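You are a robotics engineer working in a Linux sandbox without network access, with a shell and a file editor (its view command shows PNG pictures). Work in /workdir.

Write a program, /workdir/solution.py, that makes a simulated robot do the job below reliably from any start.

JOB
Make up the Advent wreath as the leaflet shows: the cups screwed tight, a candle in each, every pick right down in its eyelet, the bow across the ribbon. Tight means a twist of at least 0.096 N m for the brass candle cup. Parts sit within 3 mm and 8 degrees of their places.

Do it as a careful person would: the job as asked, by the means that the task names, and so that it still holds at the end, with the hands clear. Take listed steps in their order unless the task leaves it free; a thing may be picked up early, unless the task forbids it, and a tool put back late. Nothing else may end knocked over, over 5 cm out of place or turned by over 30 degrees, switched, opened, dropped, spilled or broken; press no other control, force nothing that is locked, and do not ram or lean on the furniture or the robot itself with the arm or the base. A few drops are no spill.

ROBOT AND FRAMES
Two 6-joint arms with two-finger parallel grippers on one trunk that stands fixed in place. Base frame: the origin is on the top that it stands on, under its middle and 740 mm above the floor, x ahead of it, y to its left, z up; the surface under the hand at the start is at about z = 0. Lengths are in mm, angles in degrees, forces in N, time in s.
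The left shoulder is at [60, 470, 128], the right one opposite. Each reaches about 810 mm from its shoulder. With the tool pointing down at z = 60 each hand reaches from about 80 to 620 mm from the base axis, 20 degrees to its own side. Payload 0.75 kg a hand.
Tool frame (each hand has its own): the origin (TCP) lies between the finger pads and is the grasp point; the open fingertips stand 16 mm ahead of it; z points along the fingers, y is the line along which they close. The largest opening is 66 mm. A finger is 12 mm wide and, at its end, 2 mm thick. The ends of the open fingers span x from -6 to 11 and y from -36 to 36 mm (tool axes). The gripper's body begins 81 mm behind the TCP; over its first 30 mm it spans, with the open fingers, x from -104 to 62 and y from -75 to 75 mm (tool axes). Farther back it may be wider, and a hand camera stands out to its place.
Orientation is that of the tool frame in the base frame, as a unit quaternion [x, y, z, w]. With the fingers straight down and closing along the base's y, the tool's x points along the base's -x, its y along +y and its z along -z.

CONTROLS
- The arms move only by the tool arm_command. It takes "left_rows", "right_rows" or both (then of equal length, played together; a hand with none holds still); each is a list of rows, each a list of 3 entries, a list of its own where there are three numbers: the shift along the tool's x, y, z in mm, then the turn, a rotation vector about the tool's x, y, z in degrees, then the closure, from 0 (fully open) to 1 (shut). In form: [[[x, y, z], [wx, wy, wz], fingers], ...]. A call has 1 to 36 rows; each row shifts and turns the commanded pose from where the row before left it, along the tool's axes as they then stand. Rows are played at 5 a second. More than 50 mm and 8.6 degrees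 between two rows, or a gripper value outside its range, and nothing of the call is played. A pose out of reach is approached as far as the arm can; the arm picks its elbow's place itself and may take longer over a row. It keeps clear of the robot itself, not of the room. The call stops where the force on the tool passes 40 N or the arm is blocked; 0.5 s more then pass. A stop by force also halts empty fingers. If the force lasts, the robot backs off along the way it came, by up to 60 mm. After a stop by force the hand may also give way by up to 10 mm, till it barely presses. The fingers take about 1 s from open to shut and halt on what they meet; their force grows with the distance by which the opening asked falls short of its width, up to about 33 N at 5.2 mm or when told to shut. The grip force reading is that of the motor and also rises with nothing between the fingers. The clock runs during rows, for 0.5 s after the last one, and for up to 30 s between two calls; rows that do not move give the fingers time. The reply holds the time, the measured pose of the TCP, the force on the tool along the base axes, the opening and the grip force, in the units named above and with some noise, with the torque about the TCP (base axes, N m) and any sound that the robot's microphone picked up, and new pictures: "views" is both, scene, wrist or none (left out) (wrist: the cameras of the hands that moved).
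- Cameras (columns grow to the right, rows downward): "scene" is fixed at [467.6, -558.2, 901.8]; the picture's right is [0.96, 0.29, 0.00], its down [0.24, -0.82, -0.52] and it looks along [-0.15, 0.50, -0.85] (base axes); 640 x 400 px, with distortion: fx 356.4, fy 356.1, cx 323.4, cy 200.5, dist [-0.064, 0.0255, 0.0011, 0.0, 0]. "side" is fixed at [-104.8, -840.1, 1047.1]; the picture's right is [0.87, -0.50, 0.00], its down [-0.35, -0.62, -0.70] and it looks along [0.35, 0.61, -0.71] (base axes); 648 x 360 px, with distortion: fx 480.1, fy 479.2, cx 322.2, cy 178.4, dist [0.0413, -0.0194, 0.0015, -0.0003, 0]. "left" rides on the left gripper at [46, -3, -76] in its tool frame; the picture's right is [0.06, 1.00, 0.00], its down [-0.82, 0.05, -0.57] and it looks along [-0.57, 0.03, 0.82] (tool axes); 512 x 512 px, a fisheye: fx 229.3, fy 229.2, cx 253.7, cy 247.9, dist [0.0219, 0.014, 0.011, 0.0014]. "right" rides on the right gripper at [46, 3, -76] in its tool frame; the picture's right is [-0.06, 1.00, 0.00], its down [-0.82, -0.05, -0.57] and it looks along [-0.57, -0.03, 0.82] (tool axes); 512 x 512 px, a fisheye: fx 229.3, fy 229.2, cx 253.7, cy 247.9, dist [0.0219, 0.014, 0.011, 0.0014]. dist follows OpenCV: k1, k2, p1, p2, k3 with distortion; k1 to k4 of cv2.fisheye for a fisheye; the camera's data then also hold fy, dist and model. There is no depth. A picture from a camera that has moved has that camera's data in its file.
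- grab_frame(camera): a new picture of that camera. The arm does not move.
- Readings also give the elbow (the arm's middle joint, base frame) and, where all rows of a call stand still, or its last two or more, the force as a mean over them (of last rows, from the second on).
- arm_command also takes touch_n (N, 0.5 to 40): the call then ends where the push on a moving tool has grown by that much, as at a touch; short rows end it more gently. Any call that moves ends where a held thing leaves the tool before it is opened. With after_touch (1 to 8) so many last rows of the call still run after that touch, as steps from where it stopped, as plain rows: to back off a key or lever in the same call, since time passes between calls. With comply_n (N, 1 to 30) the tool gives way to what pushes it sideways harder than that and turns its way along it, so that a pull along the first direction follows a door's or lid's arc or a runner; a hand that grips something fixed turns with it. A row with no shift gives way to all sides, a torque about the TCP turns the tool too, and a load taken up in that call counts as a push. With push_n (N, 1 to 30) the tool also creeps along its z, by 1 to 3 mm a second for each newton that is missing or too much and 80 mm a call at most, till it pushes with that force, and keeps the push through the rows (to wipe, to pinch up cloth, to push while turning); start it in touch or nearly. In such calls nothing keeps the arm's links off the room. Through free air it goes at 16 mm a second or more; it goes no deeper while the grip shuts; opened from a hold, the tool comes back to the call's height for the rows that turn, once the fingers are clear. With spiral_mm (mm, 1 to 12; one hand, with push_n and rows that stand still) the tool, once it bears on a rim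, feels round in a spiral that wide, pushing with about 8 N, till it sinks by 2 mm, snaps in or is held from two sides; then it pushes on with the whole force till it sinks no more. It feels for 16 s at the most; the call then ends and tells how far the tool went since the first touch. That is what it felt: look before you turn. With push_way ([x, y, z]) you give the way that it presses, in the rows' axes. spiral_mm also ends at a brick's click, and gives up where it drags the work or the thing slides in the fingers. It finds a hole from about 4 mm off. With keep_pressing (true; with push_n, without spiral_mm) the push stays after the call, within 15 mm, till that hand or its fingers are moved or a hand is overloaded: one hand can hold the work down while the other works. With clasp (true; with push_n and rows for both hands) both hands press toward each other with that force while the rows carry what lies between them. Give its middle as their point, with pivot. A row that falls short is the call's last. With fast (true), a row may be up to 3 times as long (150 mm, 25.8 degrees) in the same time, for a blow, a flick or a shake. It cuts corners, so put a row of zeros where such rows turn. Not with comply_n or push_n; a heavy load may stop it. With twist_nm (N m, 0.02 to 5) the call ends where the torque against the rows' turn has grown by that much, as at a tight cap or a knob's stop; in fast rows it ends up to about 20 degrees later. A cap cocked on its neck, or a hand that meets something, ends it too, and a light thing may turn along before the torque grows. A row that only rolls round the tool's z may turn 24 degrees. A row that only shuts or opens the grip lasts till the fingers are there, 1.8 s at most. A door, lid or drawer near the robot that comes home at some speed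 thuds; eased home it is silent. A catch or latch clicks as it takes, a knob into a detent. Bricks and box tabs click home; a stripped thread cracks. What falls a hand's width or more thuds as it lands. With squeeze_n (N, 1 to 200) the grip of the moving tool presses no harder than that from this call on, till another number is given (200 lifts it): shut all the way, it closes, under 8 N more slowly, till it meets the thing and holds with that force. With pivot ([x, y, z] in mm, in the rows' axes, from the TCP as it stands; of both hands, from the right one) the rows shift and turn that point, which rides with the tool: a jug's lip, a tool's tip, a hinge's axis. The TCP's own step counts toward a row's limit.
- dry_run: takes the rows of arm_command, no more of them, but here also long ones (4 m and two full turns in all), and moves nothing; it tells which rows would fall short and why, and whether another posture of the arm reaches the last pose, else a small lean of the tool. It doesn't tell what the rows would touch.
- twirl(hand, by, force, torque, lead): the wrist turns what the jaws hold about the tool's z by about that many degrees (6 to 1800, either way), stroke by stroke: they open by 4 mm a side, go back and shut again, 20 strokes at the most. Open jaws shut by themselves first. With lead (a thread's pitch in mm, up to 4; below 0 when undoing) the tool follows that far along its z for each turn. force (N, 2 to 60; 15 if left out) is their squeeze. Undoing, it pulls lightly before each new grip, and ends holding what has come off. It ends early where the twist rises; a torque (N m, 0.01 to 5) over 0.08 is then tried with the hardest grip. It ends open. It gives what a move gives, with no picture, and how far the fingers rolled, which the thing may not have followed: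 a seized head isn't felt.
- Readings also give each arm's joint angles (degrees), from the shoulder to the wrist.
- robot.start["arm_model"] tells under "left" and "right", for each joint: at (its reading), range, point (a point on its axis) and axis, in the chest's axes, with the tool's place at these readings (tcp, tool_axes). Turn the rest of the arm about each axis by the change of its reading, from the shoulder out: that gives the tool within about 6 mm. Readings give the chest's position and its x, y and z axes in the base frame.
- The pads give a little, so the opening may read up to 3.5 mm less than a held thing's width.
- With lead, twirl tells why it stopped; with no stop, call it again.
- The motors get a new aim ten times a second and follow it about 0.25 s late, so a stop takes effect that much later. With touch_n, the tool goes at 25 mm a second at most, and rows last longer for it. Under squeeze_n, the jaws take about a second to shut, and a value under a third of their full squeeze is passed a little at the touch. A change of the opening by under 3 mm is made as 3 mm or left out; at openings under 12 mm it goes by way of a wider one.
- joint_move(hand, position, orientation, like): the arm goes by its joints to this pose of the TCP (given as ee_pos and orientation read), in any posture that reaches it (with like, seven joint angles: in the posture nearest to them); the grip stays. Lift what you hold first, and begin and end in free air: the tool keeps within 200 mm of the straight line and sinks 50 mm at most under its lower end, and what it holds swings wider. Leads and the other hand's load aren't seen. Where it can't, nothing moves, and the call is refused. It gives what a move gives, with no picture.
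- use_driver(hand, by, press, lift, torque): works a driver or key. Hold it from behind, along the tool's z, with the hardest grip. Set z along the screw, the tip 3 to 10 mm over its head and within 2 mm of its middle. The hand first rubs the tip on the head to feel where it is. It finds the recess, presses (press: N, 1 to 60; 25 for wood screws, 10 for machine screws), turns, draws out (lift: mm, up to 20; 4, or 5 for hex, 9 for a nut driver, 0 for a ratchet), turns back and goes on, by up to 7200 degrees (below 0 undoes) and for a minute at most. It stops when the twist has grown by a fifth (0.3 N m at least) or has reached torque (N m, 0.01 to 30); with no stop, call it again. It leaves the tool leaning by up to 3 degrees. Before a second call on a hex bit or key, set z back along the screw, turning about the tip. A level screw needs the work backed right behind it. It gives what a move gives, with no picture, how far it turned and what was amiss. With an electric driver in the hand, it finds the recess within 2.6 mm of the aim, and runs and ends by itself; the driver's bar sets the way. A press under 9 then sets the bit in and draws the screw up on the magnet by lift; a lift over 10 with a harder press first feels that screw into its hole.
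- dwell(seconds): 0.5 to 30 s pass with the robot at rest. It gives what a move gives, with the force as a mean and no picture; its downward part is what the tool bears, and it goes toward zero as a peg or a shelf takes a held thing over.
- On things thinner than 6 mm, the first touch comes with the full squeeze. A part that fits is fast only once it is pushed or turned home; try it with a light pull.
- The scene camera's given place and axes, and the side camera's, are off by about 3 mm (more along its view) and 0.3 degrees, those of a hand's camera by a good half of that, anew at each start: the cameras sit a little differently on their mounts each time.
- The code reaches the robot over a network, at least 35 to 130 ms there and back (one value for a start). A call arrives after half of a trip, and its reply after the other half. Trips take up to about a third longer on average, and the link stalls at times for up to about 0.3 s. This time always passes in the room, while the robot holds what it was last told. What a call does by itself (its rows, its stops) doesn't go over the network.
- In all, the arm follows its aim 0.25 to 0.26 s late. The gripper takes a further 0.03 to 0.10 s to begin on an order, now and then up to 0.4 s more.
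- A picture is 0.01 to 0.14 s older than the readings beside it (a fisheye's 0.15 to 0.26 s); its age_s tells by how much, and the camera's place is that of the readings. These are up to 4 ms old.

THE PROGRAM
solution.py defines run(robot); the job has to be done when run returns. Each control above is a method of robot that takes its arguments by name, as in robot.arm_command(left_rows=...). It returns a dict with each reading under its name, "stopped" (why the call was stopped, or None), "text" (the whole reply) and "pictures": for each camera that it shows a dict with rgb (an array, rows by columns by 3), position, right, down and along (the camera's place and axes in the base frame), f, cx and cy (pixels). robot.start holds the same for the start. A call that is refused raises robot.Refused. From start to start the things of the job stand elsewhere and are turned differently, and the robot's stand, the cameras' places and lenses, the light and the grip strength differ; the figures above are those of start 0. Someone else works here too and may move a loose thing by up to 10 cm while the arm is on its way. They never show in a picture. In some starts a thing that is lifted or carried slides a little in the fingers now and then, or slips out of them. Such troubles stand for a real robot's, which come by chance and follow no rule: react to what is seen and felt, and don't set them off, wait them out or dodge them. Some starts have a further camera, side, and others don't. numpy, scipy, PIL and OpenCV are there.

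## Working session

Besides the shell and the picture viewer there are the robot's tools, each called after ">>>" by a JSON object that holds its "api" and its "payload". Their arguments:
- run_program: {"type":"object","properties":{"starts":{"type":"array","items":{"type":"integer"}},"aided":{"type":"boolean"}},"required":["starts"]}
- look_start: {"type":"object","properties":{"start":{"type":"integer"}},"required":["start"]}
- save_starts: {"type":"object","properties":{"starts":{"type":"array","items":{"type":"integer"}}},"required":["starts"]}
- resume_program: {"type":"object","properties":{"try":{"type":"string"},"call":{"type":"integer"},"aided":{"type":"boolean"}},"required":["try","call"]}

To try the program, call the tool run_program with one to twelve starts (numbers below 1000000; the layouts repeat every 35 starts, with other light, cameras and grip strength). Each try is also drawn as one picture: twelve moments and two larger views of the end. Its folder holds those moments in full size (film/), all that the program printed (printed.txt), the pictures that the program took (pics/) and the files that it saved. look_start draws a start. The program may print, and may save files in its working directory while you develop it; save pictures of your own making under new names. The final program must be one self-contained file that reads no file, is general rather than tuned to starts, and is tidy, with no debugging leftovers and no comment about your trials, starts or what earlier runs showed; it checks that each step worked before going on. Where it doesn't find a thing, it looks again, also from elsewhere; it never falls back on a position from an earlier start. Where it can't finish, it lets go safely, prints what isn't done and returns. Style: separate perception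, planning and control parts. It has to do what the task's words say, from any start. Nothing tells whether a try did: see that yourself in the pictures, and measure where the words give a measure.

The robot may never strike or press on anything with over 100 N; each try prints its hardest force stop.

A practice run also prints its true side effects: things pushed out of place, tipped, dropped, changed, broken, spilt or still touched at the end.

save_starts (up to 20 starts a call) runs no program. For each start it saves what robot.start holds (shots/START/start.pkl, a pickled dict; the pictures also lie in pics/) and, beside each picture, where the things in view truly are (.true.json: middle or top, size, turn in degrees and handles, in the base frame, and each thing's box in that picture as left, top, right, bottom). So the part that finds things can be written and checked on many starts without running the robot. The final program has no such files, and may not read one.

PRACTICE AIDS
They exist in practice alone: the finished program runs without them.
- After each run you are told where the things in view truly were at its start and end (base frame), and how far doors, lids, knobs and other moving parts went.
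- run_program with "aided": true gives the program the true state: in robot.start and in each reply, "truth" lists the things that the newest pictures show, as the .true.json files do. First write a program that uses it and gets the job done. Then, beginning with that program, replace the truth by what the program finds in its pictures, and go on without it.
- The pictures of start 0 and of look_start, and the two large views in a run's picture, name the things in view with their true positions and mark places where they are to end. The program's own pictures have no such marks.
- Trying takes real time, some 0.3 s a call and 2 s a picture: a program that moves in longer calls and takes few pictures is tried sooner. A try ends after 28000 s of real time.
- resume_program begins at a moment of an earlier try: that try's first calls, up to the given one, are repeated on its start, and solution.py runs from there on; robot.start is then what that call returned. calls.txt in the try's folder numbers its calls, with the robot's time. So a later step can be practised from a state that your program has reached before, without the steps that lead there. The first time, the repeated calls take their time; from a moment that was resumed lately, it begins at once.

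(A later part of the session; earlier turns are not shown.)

```bash
cd /workdir && cat src/p80_job.py; cat dev.py
```

```text
# ======================================================================================
# The job
# ======================================================================================

SQUEEZE = 25  # N
TIGHT = 0.12  # N m beyond the twist of a cup that turns freely; the leaflet asks for 0.096
THREAD_LENGTH = 3.5
THREAD_PITCH = 1.0


class Job:
    """The steps of the leaflet."""

    def __init__(self, robot):
        self.cell = Cell(robot)
        self.to_do = [(kind, seat) for kind, seats in STEPS.items() for seat in seats]

    # ---- getting a part into a hand ----

    def take(self, hand, part, grasp, doubt):
        """Close in on a part whose place is known within that doubt, and grip it."""
        cell, kind = self.cell, part.kind
        hand.grip(grasp.opening)
        cell.travel(hand, hand.posture(backed(part.pose @ grasp.tool, 45)))
        view = cell.view_of(hand, part.middle)
        seen = measure(kind, [view], part.pose, np.r_[np.full(3, doubt), np.full(3, 0.4 * doubt * DEG)], floor_of(part))
        show(view, seen, 'hover')  # dev
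        if seen.quality < 0.4:
            raise Trouble(f"the {kind.name} is not where it was")
        ray = unit(part.middle - view.pose[:3, 3])
        pose = shifted(seen.pose, 2 / doubt * 0.8 * ray * ((part.middle - seen.middle) @ ray))
        tool = pose @ grasp.tool
        hand.follow(hand.line(backed(tool, 27), 10))
        hand.follow(hand.line(backed(tool, 10), 6))
        hand.follow(hand.line(tool, 4))
        log('   at', difference(tool, hand.pose)[:3])  # dev
        pose = inverse(hand.pose) @ pose
        self.close(hand, grasp, kind)
        hand.held = Part(kind, frame(pose[:3, 3] * (1, 0, 1), swing(pose[:3, 2], pose[:3, 2] * (1, 0, 1)) @ pose[:3, :3]))

    def close(self, hand, grasp, kind):
        width = hand.grip(0, rows=3, squeeze_n=SQUEEZE)
        state(hand, 'closed')  # dev
        if not max(grasp.width - 6, 1.5) < width < grasp.width + 4:
            raise Trouble(f"the {kind.name} is not between the fingers")

    def pick_up(self, kind, seat):
        """Find a part and lift it; returns the hand that holds it."""
        cell = self.cell
        part = cell.find(kind)
        options = [(*cell.planner(hand, part).best_grasp(part, cell.rim(kind, seat), cell.facing()), hand) for hand in cell.hands]
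        _, grasp, hand = min(options, key=lambda option: option[0])
        if grasp is None:
            raise Trouble(f"neither hand can get at the {kind.name}")
        log('grasp', hand.name, 'cost %.1f' % _, grasp.family[0], grasp.family[1] / DEG)  # dev
        cell.park(cell.other(hand))
        self.take(hand, part, grasp, 2)
        cell.loose.remove(part)
        hand.shift(22 * UP, 4, free=False)
        hand.shift(18 * UP)
        return hand

    def look_at_load(self, hand, tool, touched=False):
        """Measure how the part lies in the fingers, somewhere near that tool pose; returns the view."""
        self.cell.travel(hand, self.cell.planner(hand).plain_background(tool))
        view = self.cell.view(hand)
        held = measure_held(view, hand.held, touched)
        log('   held moved', difference(hand.held.pose, held.pose) / np.r_[1, 1, 1, DEG, DEG, DEG], 'tip', held.tip, 'op', hand.opening, *['%.2f' % o[0].quality for o in measure_held.options])  # dev
        show(view.of_load(held.kind), held, 'held')  # dev
        if held.quality < 0.25:
            raise Trouble(f"the {held.kind.name} is not seen clearly in the hand")
        hand.held = held
        view.hide(hand.load)
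        return view

    def hand_over(self, giver, seat):
        """Pass the held part to the other hand; returns that hand."""
        cell, taker, kind = self.cell, self.cell.other(giver), giver.held.kind
        if giver.opening > 10:  # The fingers hide a pick that they hold by its stem.
            self.look_at_load(giver, giver.pose)
        grasp, posture = cell.planner(taker).taking_over(cell.planner(giver), cell.rim(kind, seat), cell.facing())
        if grasp is None:
            raise Trouble(f"the {kind.name} cannot be passed on as it is held")
        log('handover to', taker.name, grasp.family[0], grasp.family[1] / DEG, giver.kin.forward(posture)[:3, 3], posture / DEG)  # dev
        cell.travel(giver, posture)
        self.take(taker, giver.load, grasp, 5)
        giver.let_go(giver.opening + 14)
        giver.shift(-45 * giver.pose[:3, 2])
        cell.park(giver)
        return taker

    # ---- putting it in its seat ----

    def seating(self, hand, seat):
        """The tool's pose with the held part's tip at the seat's rim; None if the hand cannot get it there."""
        cell, kind = self.cell, hand.held.kind
        _, pose = cell.planner(hand, seat).seating(hand.held, cell.rim(kind, seat), cell.facing())
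        return None if pose is None else pose @ inverse(hand.held.pose)

    def sight(self, hand, seat, tool, view):
        """Look past the load at the seat; returns its rim."""
        cell, kind = self.cell, hand.held.kind
        radius, below = {CUP: (18, 6), CANDLE: (24, 12)}.get(kind, (11, 0))
        expected = cell.rim(kind, seat)
        for _ in range(2):
            rim = cell.rim(kind, seat)
            lookouts = cell.planner(hand).lookouts(shifted(tool, rim - expected), view, rim - below * UP + radius * SPOKES)
            for posture in list(itertools.islice(lookouts, 3)):
                cell.travel(hand, posture)
                view = cell.view(hand)
                rim = cell.sight_seat(view, kind, seat)
                if rim is not None:
                    show(view, hand.load, 'above', rim)  # dev
                    return rim
            cell.locate_ring(hand)
        raise Trouble(f"the seat for the {kind.name} is not to be seen")

    def feel_in(self, hand, tool, misses):
        """Touch down gently a few times round that tool pose, noting the misses; returns whether the tip has entered."""
        kind, tip = hand.held.kind, hand.held.tip
        rim, opening, dragged = place(tool, tip), hand.opening, 0.0
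        ray = rim - (tool @ hand.kin.mount())[:3, 3]
        # A cup sinks only a little onto its stud, so the stud's top is felt first.
        inside = -np.inf if kind is CUP else -7
        for touch in range(-(kind is CUP), 3):
            offset = next_touch(misses[-9:], ray) if touch >= 0 else 5.5 * cross(UP, level(bearing(ray)))
            passed, height = hand.touch_down(shifted(tool, offset), tip, SEAT_DEPTH[kind] + 6)
            miss = np.r_[passed[:2], height] - rim
            log('   poke', touch, np.array([level(bearing(ray)), cross(UP, level(bearing(ray))), UP]) @ miss, 'end', (hand.load.tip - passed)[:2], hand.force, hand.opening)  # dev
            self.cell.robot.grab_frame(camera=hand.name); tr(self.cell, self.cell.robot, kind, rim)  # dev
            if miss[2] < inside:
                return True
            misses.append(miss)
            inside = max(inside, miss[2] - 2.7) if kind is CUP else inside
            dragged += kind.has_stem * (hand.load.tip - passed) @ level(bearing(ray))
            hand.shift(12 * UP, 4, free=False)
            if abs(hand.opening - opening) > 0.5 or abs(dragged) > 1:
                break
        return False

    def insert(self, hand, seat):
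        """Put the held part into its seat, passing it to the other hand if need be; returns the hand that did."""
        cell, kind, misses = self.cell, hand.held.kind, []
        for _ in range(12):
            tool = self.seating(hand, seat)
            if tool is not None:
                view = self.look_at_load(hand, tool, touched=bool(misses))
                tool = self.seating(hand, seat)
            if tool is None:
                hand, misses = self.hand_over(hand, seat), []
                continue
            facing = cell.facing()
            rim = self.sight(hand, seat, tool, view)
            rotation = turn(UP * (0 if kind.round else cell.facing() - facing)) @ tool[:3, :3]
            if self.feel_in(hand, frame(rim - rotation @ hand.held.tip, rotation), misses):
                break
        else:
            raise Trouble(f"the {kind.name} does not go into its seat")
        for _ in range(0 if kind is CUP else 4):
            before = hand.load.tip[2]
            hand.press(3)
            log('   press', hand.load.tip - rim, hand.force, hand.opening)  # dev
            if before - 1 < hand.load.tip[2] < rim[2] - SEAT_DEPTH[kind] + 2:
                break
        hand.let_go(hand.opening + 16)
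        hand.shift(-45 * hand.pose[:3, 2])
        return hand

    def mount(self, kind, seat):
        cell = self.cell
        hand = self.insert(self.pick_up(kind, seat), seat)
        cell.mounted.append((kind, seat))
        if not cell.is_seated(hand, kind, seat, THREAD_LENGTH * (kind is CUP)):
            cell.mounted.pop()
            raise Trouble(f"the {kind.name} does not sit right")

    # ---- screwing a cup down ----

    def stroke(self, hand, cup, span, twists):
        """Turn the gripped cup by up to that angle, noting the twists; returns whether it has come tight."""
        start = hand.pose
        axis = cup.middle + start[:3, 1] * (start[:3, 1] @ (start[:3, 3] - cup.middle))
        poses = [frame(axis, turn(-UP * angle)) @ shifted(start, -axis) for angle in np.arange(0, span + DEG, 5 * DEG)]
        aims = hand.aims(hand.through(poses), push=2)
        hand.command(aims[:1] * 2)
        done, rises, opening = 1, [0.0] * 5, hand.opening
        while done < len(aims) and hand.opening > opening - 1:
            count = 1 if max(rises[-2:]) > TIGHT / 2.3 else 3
            hand.command(aims[done:done + count])
            done += count
            rises.append(hand.twist - np.clip(np.median(twists), 0.01, 0.07))
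            twists.append(hand.twist)
            if np.mean(rises[-5:]) > TIGHT or np.mean(rises[-3:]) > 1.35 * TIGHT:
                log('   twist', 5 * done, np.round(np.array(rises[-9:]) * 100), hand.force, hand.opening)  # dev
                return True
        log('   twist', 5 * done, np.round(np.array(rises[5:]) * 100), hand.force, hand.opening)  # dev
        return False

    def screw_down(self, seat):
        cell = self.cell
        plans = [(*cell.planner(hand, seat).strokes(cell.seated(CUP, seat)), hand) for hand in cell.hands]
        _, grasps, hand = max(plans, key=lambda plan: plan[0])
        if grasps is None:
            raise Trouble("neither hand can turn the cup")
        log('screw', hand.name, 'lean', round(grasps[0].family[1] / DEG), 'span', 10 * len(grasps) - 10)  # dev
        cell.park(cell.other(hand))
        hand.grip(SCREW_OPENING)
        cell.travel(hand, hand.posture(backed(cell.seated(CUP, seat).pose @ grasps[0].tool, 28)))
        twists, rise, was_tight = [0.05] * 7, THREAD_LENGTH, False
        for _ in range(int(6 * 36 / (len(grasps) - 1)) + 2):
            view = cell.view(hand)
            cup = cell.sight_cup(view, seat, rise)
            tr(cell, view, CUP, cell.rim(CUP, seat))  # dev
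            if cup is None:
                cell.mounted.remove((CUP, seat))
                raise Trouble("the cup has come off its stud")
            for lift, step in ((7, 6), (0, 3)):
                hand.follow(hand.line(shifted(cup.pose @ grasps[0].tool, lift * UP), step))
            log('   at', difference(cup.pose @ grasps[0].tool, hand.pose)[:3])  # dev
            self.close(hand, grasps[0], CUP)
            tight = self.stroke(hand, cup, 10 * (len(grasps) - 1) * DEG, twists)
            hand.let_go(SCREW_OPENING)
            if tight and (was_tight or rise < 1.3):
                hand.shift(-25 * hand.pose[:3, 2])
                view = cell.view(hand); cell.sight_cup(view, seat, 0); tr(cell, view, CUP, cell.rim(CUP, seat))  # dev
                return
            rise, was_tight = max(rise - THREAD_PITCH * (len(grasps) - 1) / 36, 0.5), tight
            reached = np.argmin([norm(difference(cup.pose @ grasp.tool, hand.pose)[3:]) for grasp in grasps])
            back = [*grasps[reached::-1], *grasps[:1] * max(3 - reached, 0)]
            hand.follow(hand.through([shifted(cup.pose @ grasp.tool, min(5 * k, 14) * UP) for k, grasp in enumerate(back)]))
        raise Trouble("the cup does not come tight")

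    # ---- the whole ----

    def put_down(self, hand):
        """Leave whatever the hand holds on a free spot, and open."""
        hand.renew_aim()
        if hand.held and hand.grip(0, rows=4) > 1.5:
            tool = self.cell.planner(hand).free_spot()
            self.cell.travel(hand, hand.posture(shifted(tool, 30 * UP)))
            hand.touch_down(tool, np.zeros(3), 15)
            self.cell.loose.append(hand.load)
        hand.let_go(hand.opening + 16)

    def recover(self):
        """Empty the hands and find the ring and the parts anew."""
        for hand in sorted(self.cell.hands, key=lambda hand: bool(hand.held)):
            self.put_down(hand)
            self.cell.park(hand)
            hand.grip(Hand.OPEN)
        self.cell.locate_ring(self.cell.hands[0])
        self.cell.survey()

    def do_step(self, kind, seat):
        for attempt in range(5):
            try:
                if attempt:
                    self.recover()
                if (kind, seat) not in self.cell.mounted:
                    self.mount(kind, seat)
                if kind is CUP:
                    self.screw_down(seat)
                return
            except Trouble as trouble:
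                print(f"Setback: {trouble}.")
                log('TROUBLE', trouble)  # dev
        raise Trouble(f"the {kind.name} could not be fitted")

    def clear_away(self):
        """Take both hands back, empty."""
        for hand in sorted(self.cell.hands, key=lambda hand: bool(hand.held)):
            try:
                self.put_down(hand)
                self.cell.park(hand)
            except Trouble as trouble:
                print(f"Setback: {trouble}.")

    def do_all(self):
        self.cell.calibrate()
        self.cell.survey()
        while self.to_do:
            log('=====', self.to_do[0][0].name, self.to_do[0][1])  # dev
            self.do_step(*self.to_do[0])
            self.to_do.pop(0)


def run(robot):
    robot = recorded(robot)  # dev
    job = Job(robot)
    try:
        job.do_all()
    except Trouble as trouble:
        print(f"Giving up: {trouble}.")
    if job.cell.room:
        job.clear_away()
    print("Not done: " + ", ".join(kind.name for kind, _ in job.to_do) + "." if job.to_do else "The wreath is made up.")
import numpy as np, os, pickle, time, cv2
from scipy.spatial.transform import Rotation as Rot
np.set_printoptions(precision=2,suppress=True,linewidth=160)
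DOWN=np.diag([-1.,1.,-1.])
def R_of(yaw=0,pitch=0,roll=0):
    return (Rot.from_euler('z',yaw,degrees=True)*Rot.from_euler('y',-pitch,degrees=True)).as_matrix()@DOWN@Rot.from_euler('z',roll,degrees=True).as_matrix()
class Rec:
    """records every call"""
    def __init__(s,robot):
        s._r=robot; s.start=robot.start; s.Refused=robot.Refused; s.n=0; s._save('start',{},robot.start); s.last=robot.start
    def _save(s,name,kw,d):
        e=dict(d)
        e['text']='\n'.join(l for l in d.get('text','').split('\n') if not l.startswith(('left','right','chest','time_s')))
        if d.get('pictures'):
            e['pictures']={k:{**v,'rgb':cv2.imencode('.jpg',v['rgb'][...,::-1].copy(),[cv2.IMWRITE_JPEG_QUALITY,90,cv2.IMWRITE_JPEG_SAMPLING_FACTOR,cv2.IMWRITE_JPEG_SAMPLING_FACTOR_444])[1]} for k,v in d['pictures'].items()}
        with open('log.pkl','ab') as f: pickle.dump((s.n,name,kw,e),f)
    def __getattr__(s,name):
        def f(**kw):
            d=getattr(s._r,name)(**kw); s.n+=1; s._save(name,kw,d)
            if 'left_ee_pos' in d: s.last=d
            s.truth=d.get('truth')
            return d
        return f
class Lazy(dict):
    def __getitem__(s,k):
        v=dict.__getitem__(s,k)
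        if k!='rgb': return v
        im=cv2.imdecode(v,1); return im[...,::-1].copy() if v.ravel()[0]==255 else im
def load(run):
    import glob
    p=sorted(glob.glob(f'/workdir/runs/{run}*/log.pkl'),key=len)[0]; out=[]
    with open(p,'rb') as f:
        while True:
            try: n,name,kw,e=pickle.load(f)
            except EOFError: break
            for k,v in list((e.get('pictures') or {}).items()): e['pictures'][k]=Lazy(v)
            out.append((n,name,kw,e))
    return out
class Arm:
    def __init__(s,robot,h): s.r=robot; s.h=h; s.g=0
    def pose(s):
        d=s.r.last; return np.array(d[s.h+'_ee_pos'],float),Rot.from_quat(d[s.h+'_orientation']).as_matrix()
    def rows(s,rows,**kw):
        return s.r.arm_command(**{s.h+'_rows':rows},**kw)
    def show(s,tag=''):
        d=s.r.last; h=s.h
        print(s.r.n,tag,h,d['time_s'],d[h+'_ee_pos'],'F',d[h+'_force'],'T',d[h+'_ft_torque'],'op',d[h+'_opening'],d[h+'_grasp_force'],d['stopped'])
    def rel(s,dp,g=None,n=1,hold=1,**kw):
        if g is not None: s.g=g
        p0,R0=s.pose()
        return s.rows([[list(R0.T@np.array(dp,float)/n),[0,0,0],s.g]]*n+[[[0,0,0],[0,0,0],s.g]]*hold,**kw)
    def move(s,p,R,g=None,step=25,hold=1,quiet=False,**kw):
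        if g is not None: s.g=g
        g=s.g
        p0,R0=s.pose(); p=np.array(p,float)
        rv=Rot.from_matrix(R0.T@R).as_rotvec(degrees=True)
        n=int(max(1,np.ceil(np.linalg.norm(p-p0)/step),np.ceil(np.linalg.norm(rv)/7)))
        rows=[]
        for i in range(n):
            Ri=R0@Rot.from_rotvec(rv*i/n,degrees=True).as_matrix()
            rows.append([list(Ri.T@(p-p0)/n),list(rv/n),g])
        rows+=[[[0,0,0],[0,0,0],g]]*hold
        d=s.rows(rows,**kw)
        p1,R1=s.pose()
        if not quiet: print(s.r.n,s.h,'err',(p1-p).round(1),Rot.from_matrix(R.T@R1).as_rotvec(degrees=True).round(1),d['stopped'],d[s.h+'_force'],d['time_s'])
        return d
```

```bash
cd /workdir && cat src/p40_parts.py
```

```text
# ======================================================================================
# Perception: the parts
# ======================================================================================

class Window:
    """A square cut-out of a view, as a pinhole camera aimed at a part would see it."""

    FINE = 3

    def __init__(self, view, centre, half, cell):
        self.view, self.cell, self.cells = view, cell, 2 * int(half / cell)
        self.eye = view.pose[:3, 3]
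        self.rotation = axes(centre - self.eye, view.pose[:3, 0])
        self.focal = norm(centre - self.eye) / cell
        steps = (np.arange(2 * self.cells) - self.cells + 0.5) / 2
        u, v = np.meshgrid(steps, steps)
        self.pixels = view.project(self.eye + np.stack([u, v, np.full_like(u, self.focal)], -1) @ self.rotation.T)
        self.seen = self.cut(view.seen)

    def cut(self, image):
        return cv2.resize(self.view.sample(image, self.pixels), (self.cells, self.cells), interpolation=cv2.INTER_AREA)

    def draw(self, kind, pose, floor=-np.inf):
        """Coverage of each cell by the part's body and by its stem. What is below the floor is sunk in."""
        corners = place(pose, kind.corners)
        corners[:, 2] = np.maximum(corners[:, 2], floor)
        corners = (corners - self.eye) @ self.rotation
        flat = (corners[:, :2] * (self.focal / corners[:, 2:]) + self.cells / 2) * self.FINE - 0.5
        flat = np.int32(flat * 16 + 0.5)
        canvas = np.zeros((self.cells * self.FINE, self.cells * self.FINE, 2), np.uint8)
        stem_in_front = pose[:3, 2] @ self.rotation[:, 2] > 0
        for piece, paint in kind.pieces if stem_in_front else kind.pieces[::-1]:
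            cv2.fillConvexPoly(canvas, cv2.convexHull(flat[piece]), paint, cv2.LINE_8, 4)
        return np.float32(cv2.resize(canvas, (self.cells, self.cells), interpolation=cv2.INTER_AREA)) / 255


class Outline:
    """Compares a kind's outline with its colours in some views, and fits its pose to them."""

    def __init__(self, kind, views, centre, cell, slack=12.0):
        self.kind, self.cell = kind, cell
        self.windows = [Window(view, centre, kind.size + slack, cell) for view in views]
        self.targets, self.weights = [], []
        for window in self.windows:
            evidence = np.dstack([window.cut(window.view.evidence(surface)) for surface in (kind.colour, "stem")])
            target = (evidence / np.maximum(window.seen, 0.1)[..., None] + 1) / 2
            # Green that is too broad for a stem is fir, and tells nothing.
            fir = cv2.dilate(cv2.erode(np.uint8(target[..., 1] > 0.3), disc(6.5 / cell)), disc(11 / cell))
            stem = (0.5 + 0.5 * target[..., 1]) * (1 - fir) * kind.has_stem
            self.targets.append(blur(target, 0.8))
            self.weights.append(np.dstack([np.ones_like(stem), stem]) * (window.seen > 0.9)[..., None] * cell)
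        self.target, self.weight = (np.concatenate([a.ravel() for a in arrays]) for arrays in (self.targets, self.weights))

    def coverage(self, pose, floor):
        return np.concatenate([blur(window.draw(self.kind, pose, floor), 0.8).ravel() for window in self.windows])

    def gain(self, pose, floor=-np.inf):
        """Area in mm2 that the part explains at this pose, less the area that it covers wrongly."""
        coverage = self.coverage(pose, floor)
        return float(self.weight ** 2 @ (coverage * (2 * self.target - coverage)))

    def fit(self, pose, prior, spread, floor=-np.inf, rounds=8):
        """Pose that fits best, near the prior within that spread (mm and radians, along the base's axes)."""
        probes = np.diag([0.7 * self.cell] * 3 + [0.7 * self.cell / 20] * 3)
        stiffness = 3.0 * len(self.windows) / np.asarray(spread) ** 2
        for _ in range(rounds):
            coverage = self.coverage(pose, floor)
            slopes = np.array([(self.coverage(nudged(pose, probe), floor) - coverage) * self.weight / probe.sum() for probe in probes])
            step = np.linalg.solve(slopes @ slopes.T + np.diag(stiffness),
                                   slopes @ ((self.target - coverage) * self.weight) + stiffness * difference(pose, prior))
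            length = np.abs(step / probes.sum(0)).max()
            pose = nudged(pose, step * min(1.3, 4 / max(length, 1e-9)))
            if length < 0.1:
                break
        return pose

    def search(self, guesses, spread, floor, tries):
        """The fits that begin at the likeliest guesses, the best first."""
        guesses = sorted(guesses, key=lambda guess: -self.gain(guess, floor))
        return sorted((self.fit(guess, guess, spread, floor, rounds=10) for guess in guesses[:tries]), key=lambda fit: -self.gain(fit, floor))

    def quality(self, pose, floor=-np.inf):
        """From -1 to 1: how well the body's colour fills its outline and ends there."""
        inside, around = np.zeros(2), np.zeros(2)
        reach = np.ones((2 * int(2.5 / self.cell + 0.5) + 1,) * 2)
        for window, target, weight in zip(self.windows, self.targets, self.weights):
            body = window.draw(self.kind, pose, floor)[..., 0]
            near = cv2.dilate(body, reach)
            for total, zone in ((inside, body), (around, cv2.dilate(near, reach) - near)):
                total += (zone * weight[..., 0] * target[..., 0]).sum(), (zone * weight[..., 0]).sum()
        return float(inside[0] / (inside[1] + 20) - around[0] / (around[1] + 20))


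def outline_points(view, kind, pose, floor, stem_only):
    """Points of the part, in its own frame, that lie on its outline in the view, and the outline's normals there."""
    pixels = np.float32(view.project(place(pose, kind.corners)))
    covered = np.zeros_like(view.seen)
    points, normals = [], []
    for piece, _ in kind.pieces:
        hull = piece.start + cv2.convexHull(pixels[piece], returnPoints=False)[:, 0]
        cv2.fillConvexPoly(covered, np.int32(pixels[hull] * 16), 1, cv2.LINE_8, 4)
        hull = np.r_[hull, hull[0]]
        sides = np.diff(pixels[hull], axis=0)
        way = np.r_[0, np.cumsum(np.linalg.norm(sides, axis=1))]
        stops = np.arange(0.5, way[-1], 1.5)
        points.append(np.column_stack([np.interp(stops, way, column) for column in kind.corners[hull].T]))
        normals.append(unit(sides[np.searchsorted(way, stops) - 1][:, ::-1] * (1, -1)))
    points, normals = np.concatenate(points), np.concatenate(normals)
    beside = view.project(place(pose, points)) + 2 * normals
    free = view.sample(view.seen - covered, beside[None])[0] > 0.7
    free &= (place(pose, points)[:, 2] > floor + 1) & (points[:, 2] < (kind.tip[2] + 17 if stem_only else np.inf))
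    return points[free], normals[free]


def find_edges(view, pixels, normals, reach):
    """Distance along each normal to the clearest change of colour, and how far to trust it."""
    steps = np.arange(-2 * reach - 3, 2 * reach + 4) / 2
    profiles = view.sample(view.rgb, pixels[:, None] + normals[:, None] * steps[:, None])
    change = np.linalg.norm(profiles[:, 4:] - profiles[:, :-4], axis=2)
    best = 1 + (change * np.exp(-0.7 * (steps[2:-2] / reach) ** 2))[:, 1:-1].argmax(1)
    before, peak, after = (change[np.arange(len(best)), best + k] for k in (-1, 0, 1))
    offsets = steps[2:-2][best] + np.clip((after - before) / np.maximum(2 * peak - before - after, 1e-3), -2, 2) / 4
    return offsets, peak ** 2 / (peak ** 2 + 25 ** 2)


def fit_edges(kind, views, pose, prior, spread, floor=-np.inf, wander=0.01, stem_only=False):
    """Pose that lays the outline on the pictures' edges, and the share of it that has found one.

    Each picture may be off by about `wander` pixels as a whole.
    """
    probes = np.diag([0.3] * 3 + [0.01] * 3)
    shifts = np.zeros((len(views), 2))
    stiffness = np.r_[1 / np.asarray(spread) ** 2, np.full(shifts.size, wander ** -2)]
    for reach in (5, 5, 4, 3, 3, 2, 2, 2):
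        slopes, offsets, trust = [], [], []
        for k, view in enumerate(views):
            points, normals = outline_points(view, kind, pose, floor, stem_only)
            if len(points):
                pixels = view.project(place(pose, points))
                slope = np.zeros((len(points), len(stiffness)))
                for j, probe in enumerate(probes):
                    slope[:, j] = ((view.project(place(nudged(pose, probe), points)) - pixels) * normals).sum(1) / probe[j]
                slope[:, 6 + 2 * k:8 + 2 * k] = normals
                for collected, values in zip((slopes, offsets, trust), (slope, *find_edges(view, pixels + shifts[k], normals, reach))):
                    collected.append(values)
        if not slopes:
            return pose, 0.0
        slopes, offsets, trust = map(np.concatenate, (slopes, offsets, trust))
        step, pull = np.zeros(len(stiffness)), stiffness * np.r_[difference(pose, prior), -shifts.ravel()]
        for _ in range(4):
            agreement = 1 / (1 + ((offsets - slopes @ step) / (0.15 * reach ** 1.7)) ** 2)
            weighted = slopes.T * trust * agreement
            step = np.linalg.solve(weighted @ slopes + np.diag(stiffness), weighted @ offsets + pull)
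        pose, shifts = nudged(pose, step[:6]), shifts + step[6:].reshape(-1, 2)
    return pose, float(agreement @ trust / len(trust))


class Part:
    """A part that has been seen."""

    def __init__(self, kind, pose, quality=1.0):
        self.kind, self.pose, self.quality = kind, pose, quality

    @property
    def middle(self):
        return self.pose[:3, 3]

    @property
    def tip(self):
        return place(self.pose, self.kind.tip)

    @property
    def tilt(self):
        return between(self.pose[:3, 2], UP)


UPRIGHT = np.r_[20, 20, 20, np.array([0.3, 0.3, 60]) * DEG]
ANY_WAY = np.r_[20, 20, 20, np.array([40, 40, 40]) * DEG]


def floor_of(part):
    """Height below which a loose part is hidden: a standing candle is sunk in its rack."""
    return RACK_Z if part.kind is CANDLE and part.tilt < 10 * DEG else -np.inf


def views_of(views, point, most):
    """The nearest views that show the point and what is round it."""
    around = point + 12 * np.r_[np.eye(3), -np.eye(3)]
    showing = [view for view in views if view.sample(view.seen, view.project(around)[None]).mean() > 0.6]
    return sorted(showing, key=lambda view: norm(view.pose[:3, 3] - point))[:most]


def attitudes(kind):
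    """Rotations that spread over all the ways in which that kind can lie."""
    count = 150 if kind.round and kind.has_stem else 40
    tilts = [turn(level(2.39996 * k) * np.arccos(1 - 2 * k / (count - 1))) for k in range(count)]
    return [tilt @ turn(UP * spin) for tilt in tilts for spin in kind.spins]


def recognise(kind, views, point, lying):
    """Fits of that kind near the point, standing or else lying: pairs of the area explained and the part."""
    floor, spread, tries = (-np.inf, ANY_WAY, 5) if lying else (RACK_Z if kind is CANDLE else -np.inf, UPRIGHT, 2)
    rotations = attitudes(kind) if lying else [turn(UP * spin) for spin in kind.spins]
    lengthwise = 0.5 * kind.size * (UP if kind.round else X)
    for shares in ((-1, 0, 1), (0,)):
        outline = Outline(kind, views, point, 2.0, slack=8 * len(shares))
        guesses = [frame(point + share * rotation @ lengthwise, rotation) for rotation in rotations for share in shares]
        fits = outline.search(guesses, spread, floor, tries)
        point = fits[0][:3, 3]
        for pose in fits:
            if -7 < place(pose, kind.corners)[:, 2].min() < (25 if floor > 0 else 70):
                yield outline.gain(pose, floor) / len(views), Part(kind, pose, outline.quality(pose, floor))


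def coloured_spots(views, colour, middle, reach):
    """Points near the middle where all views agree on that colour, the clearest first."""
    size, cells, heights = 4.0, int(reach / 4.0), (12, 24, 36, 48, 62)
    layers = []
    for z in heights:
        both = [view.from_above(np.dstack([view.evidence(colour), view.seen]), middle, cells, size, z) for view in views]
        evidence, seen = np.moveaxis(sum(both), -1, 0)
        layers.append(evidence / (seen + 0.3) * (seen > 1.5))
    filled = blur(np.dstack(layers), 1.3)
    best = filled.max(2)
    spots = []
    while best.max() > 0.15:
        i, j = np.unravel_index(best.argmax(), best.shape)
        column = np.maximum(filled[i, j] - 0.7 * best[i, j], 0)
        spots.append(np.r_[middle[:2] + (np.array([i, j]) - cells) * size, column @ heights / column.sum()])
        cv2.circle(best, (int(j), int(i)), 5, 0, -1)
    return spots


def measure(kind, views, guess, spread, floor=-np.inf):
    """The part near a guess of its pose, fitted by its colour and then by its edges."""
    pose = guess
    for cell, slack in ((2.0, 16), (1.0, 4)):
        outline = Outline(kind, views, pose[:3, 3], cell, slack)
        pose = outline.fit(pose, guess, spread, floor)
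    pose, _ = fit_edges(kind, views, pose, guess, spread, floor, wander=1.5 if len(views) > 1 else 0.01)
    return Part(kind, pose, outline.quality(pose, floor))


# How far a part may have moved in the fingers, along and about the tool's axes.
GRIPPED = np.r_[0.4, 0.35, 0.4, np.array([0.12, 0.6, 0.12]) * DEG]
SWIVELLED = np.r_[0.15, 0.15, 0.15, np.array([2, 10, 2]) * DEG]
SLIPPED = np.r_[4, 0.7, 4, np.array([6, 12, 6]) * DEG]


def measure_held(view, held, touched):
    """The part between the fingers, in the tool frame. Its quality is the share of its outline that lies on edges.

    One view tells little of distance and lean, so the part is taken to be where it was if its edges allow.
    A pick whose tip has touched something may have swivelled.
    """
    views, kind = [view.of_load(held.kind)], held.kind

    def fitted(guess, prior, spread):
        pose, share = fit_edges(kind, views, guess, prior, spread, stem_only=kind is CONE)
        if kind in BAUBLES:
            share = np.sqrt(share * fit_edges(kind, views, pose, pose, 0.1 * GRIPPED, stem_only=True)[1])
        return Part(kind, pose, share)

    if kind in BAUBLES:
        spread = np.maximum(GRIPPED, SWIVELLED)
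    elif kind is CONE:
        spread = SWIVELLED if touched else GRIPPED * (1.8, 1, 1.8, 25, 1.5, 25)
    else:
        spread = GRIPPED
    guesses = [nudged(held.pose, np.r_[0, 0, 0, Y * angle * DEG]) for angle in (0, -7, 7, -14, 14)]
    near = max((fitted(guess, held.pose, spread) for guess in guesses), key=lambda part: part.quality)
    outline = Outline(kind, views, held.middle, 1.0, 12)
    slid = max((outline.fit(guess, held.pose, SLIPPED) for guess in guesses), key=outline.gain)
    turned = outline.search([frame(slid[:3, 3], attitude) for attitude in attitudes(kind)], 2 * SLIPPED, -np.inf, 3)[0]
    doubt = 0.22 if kind is CONE else 0.1
    options = [(near, 0), (fitted(slid, slid, 0.3 * SLIPPED), doubt), (fitted(turned, turned, 0.3 * SLIPPED), doubt + 0.05)]
    measure_held.options = options  # dev
    return max(options, key=lambda option: option[0].quality - option[1])[0]


def lying_advantage(part, views, floor):
    """How many times as much of the views a part would explain if it lay there instead of standing."""
    lying = [gain for gain, other in recognise(part.kind, views, part.middle, True) if other.tilt > 40 * DEG]
    return max(lying + [0]) * len(views) / max(Outline(part.kind, views, part.middle, 2.0).gain(part.pose, floor), 1)


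def identify(views, point, colour):
    """The likeliest part of that colour near the point, or None."""
    best = (0.0, None)
    for kind, lying in itertools.product([kind for kind in KINDS if kind.colour == colour], (False, True)):
        for gain, part in recognise(kind, views, point, lying):
            if part.quality > 0.45:
                best = max(best, (gain * (0.97 if lying else 1) - 15 * lying, part), key=lambda option: option[0])
    return best[1]
```

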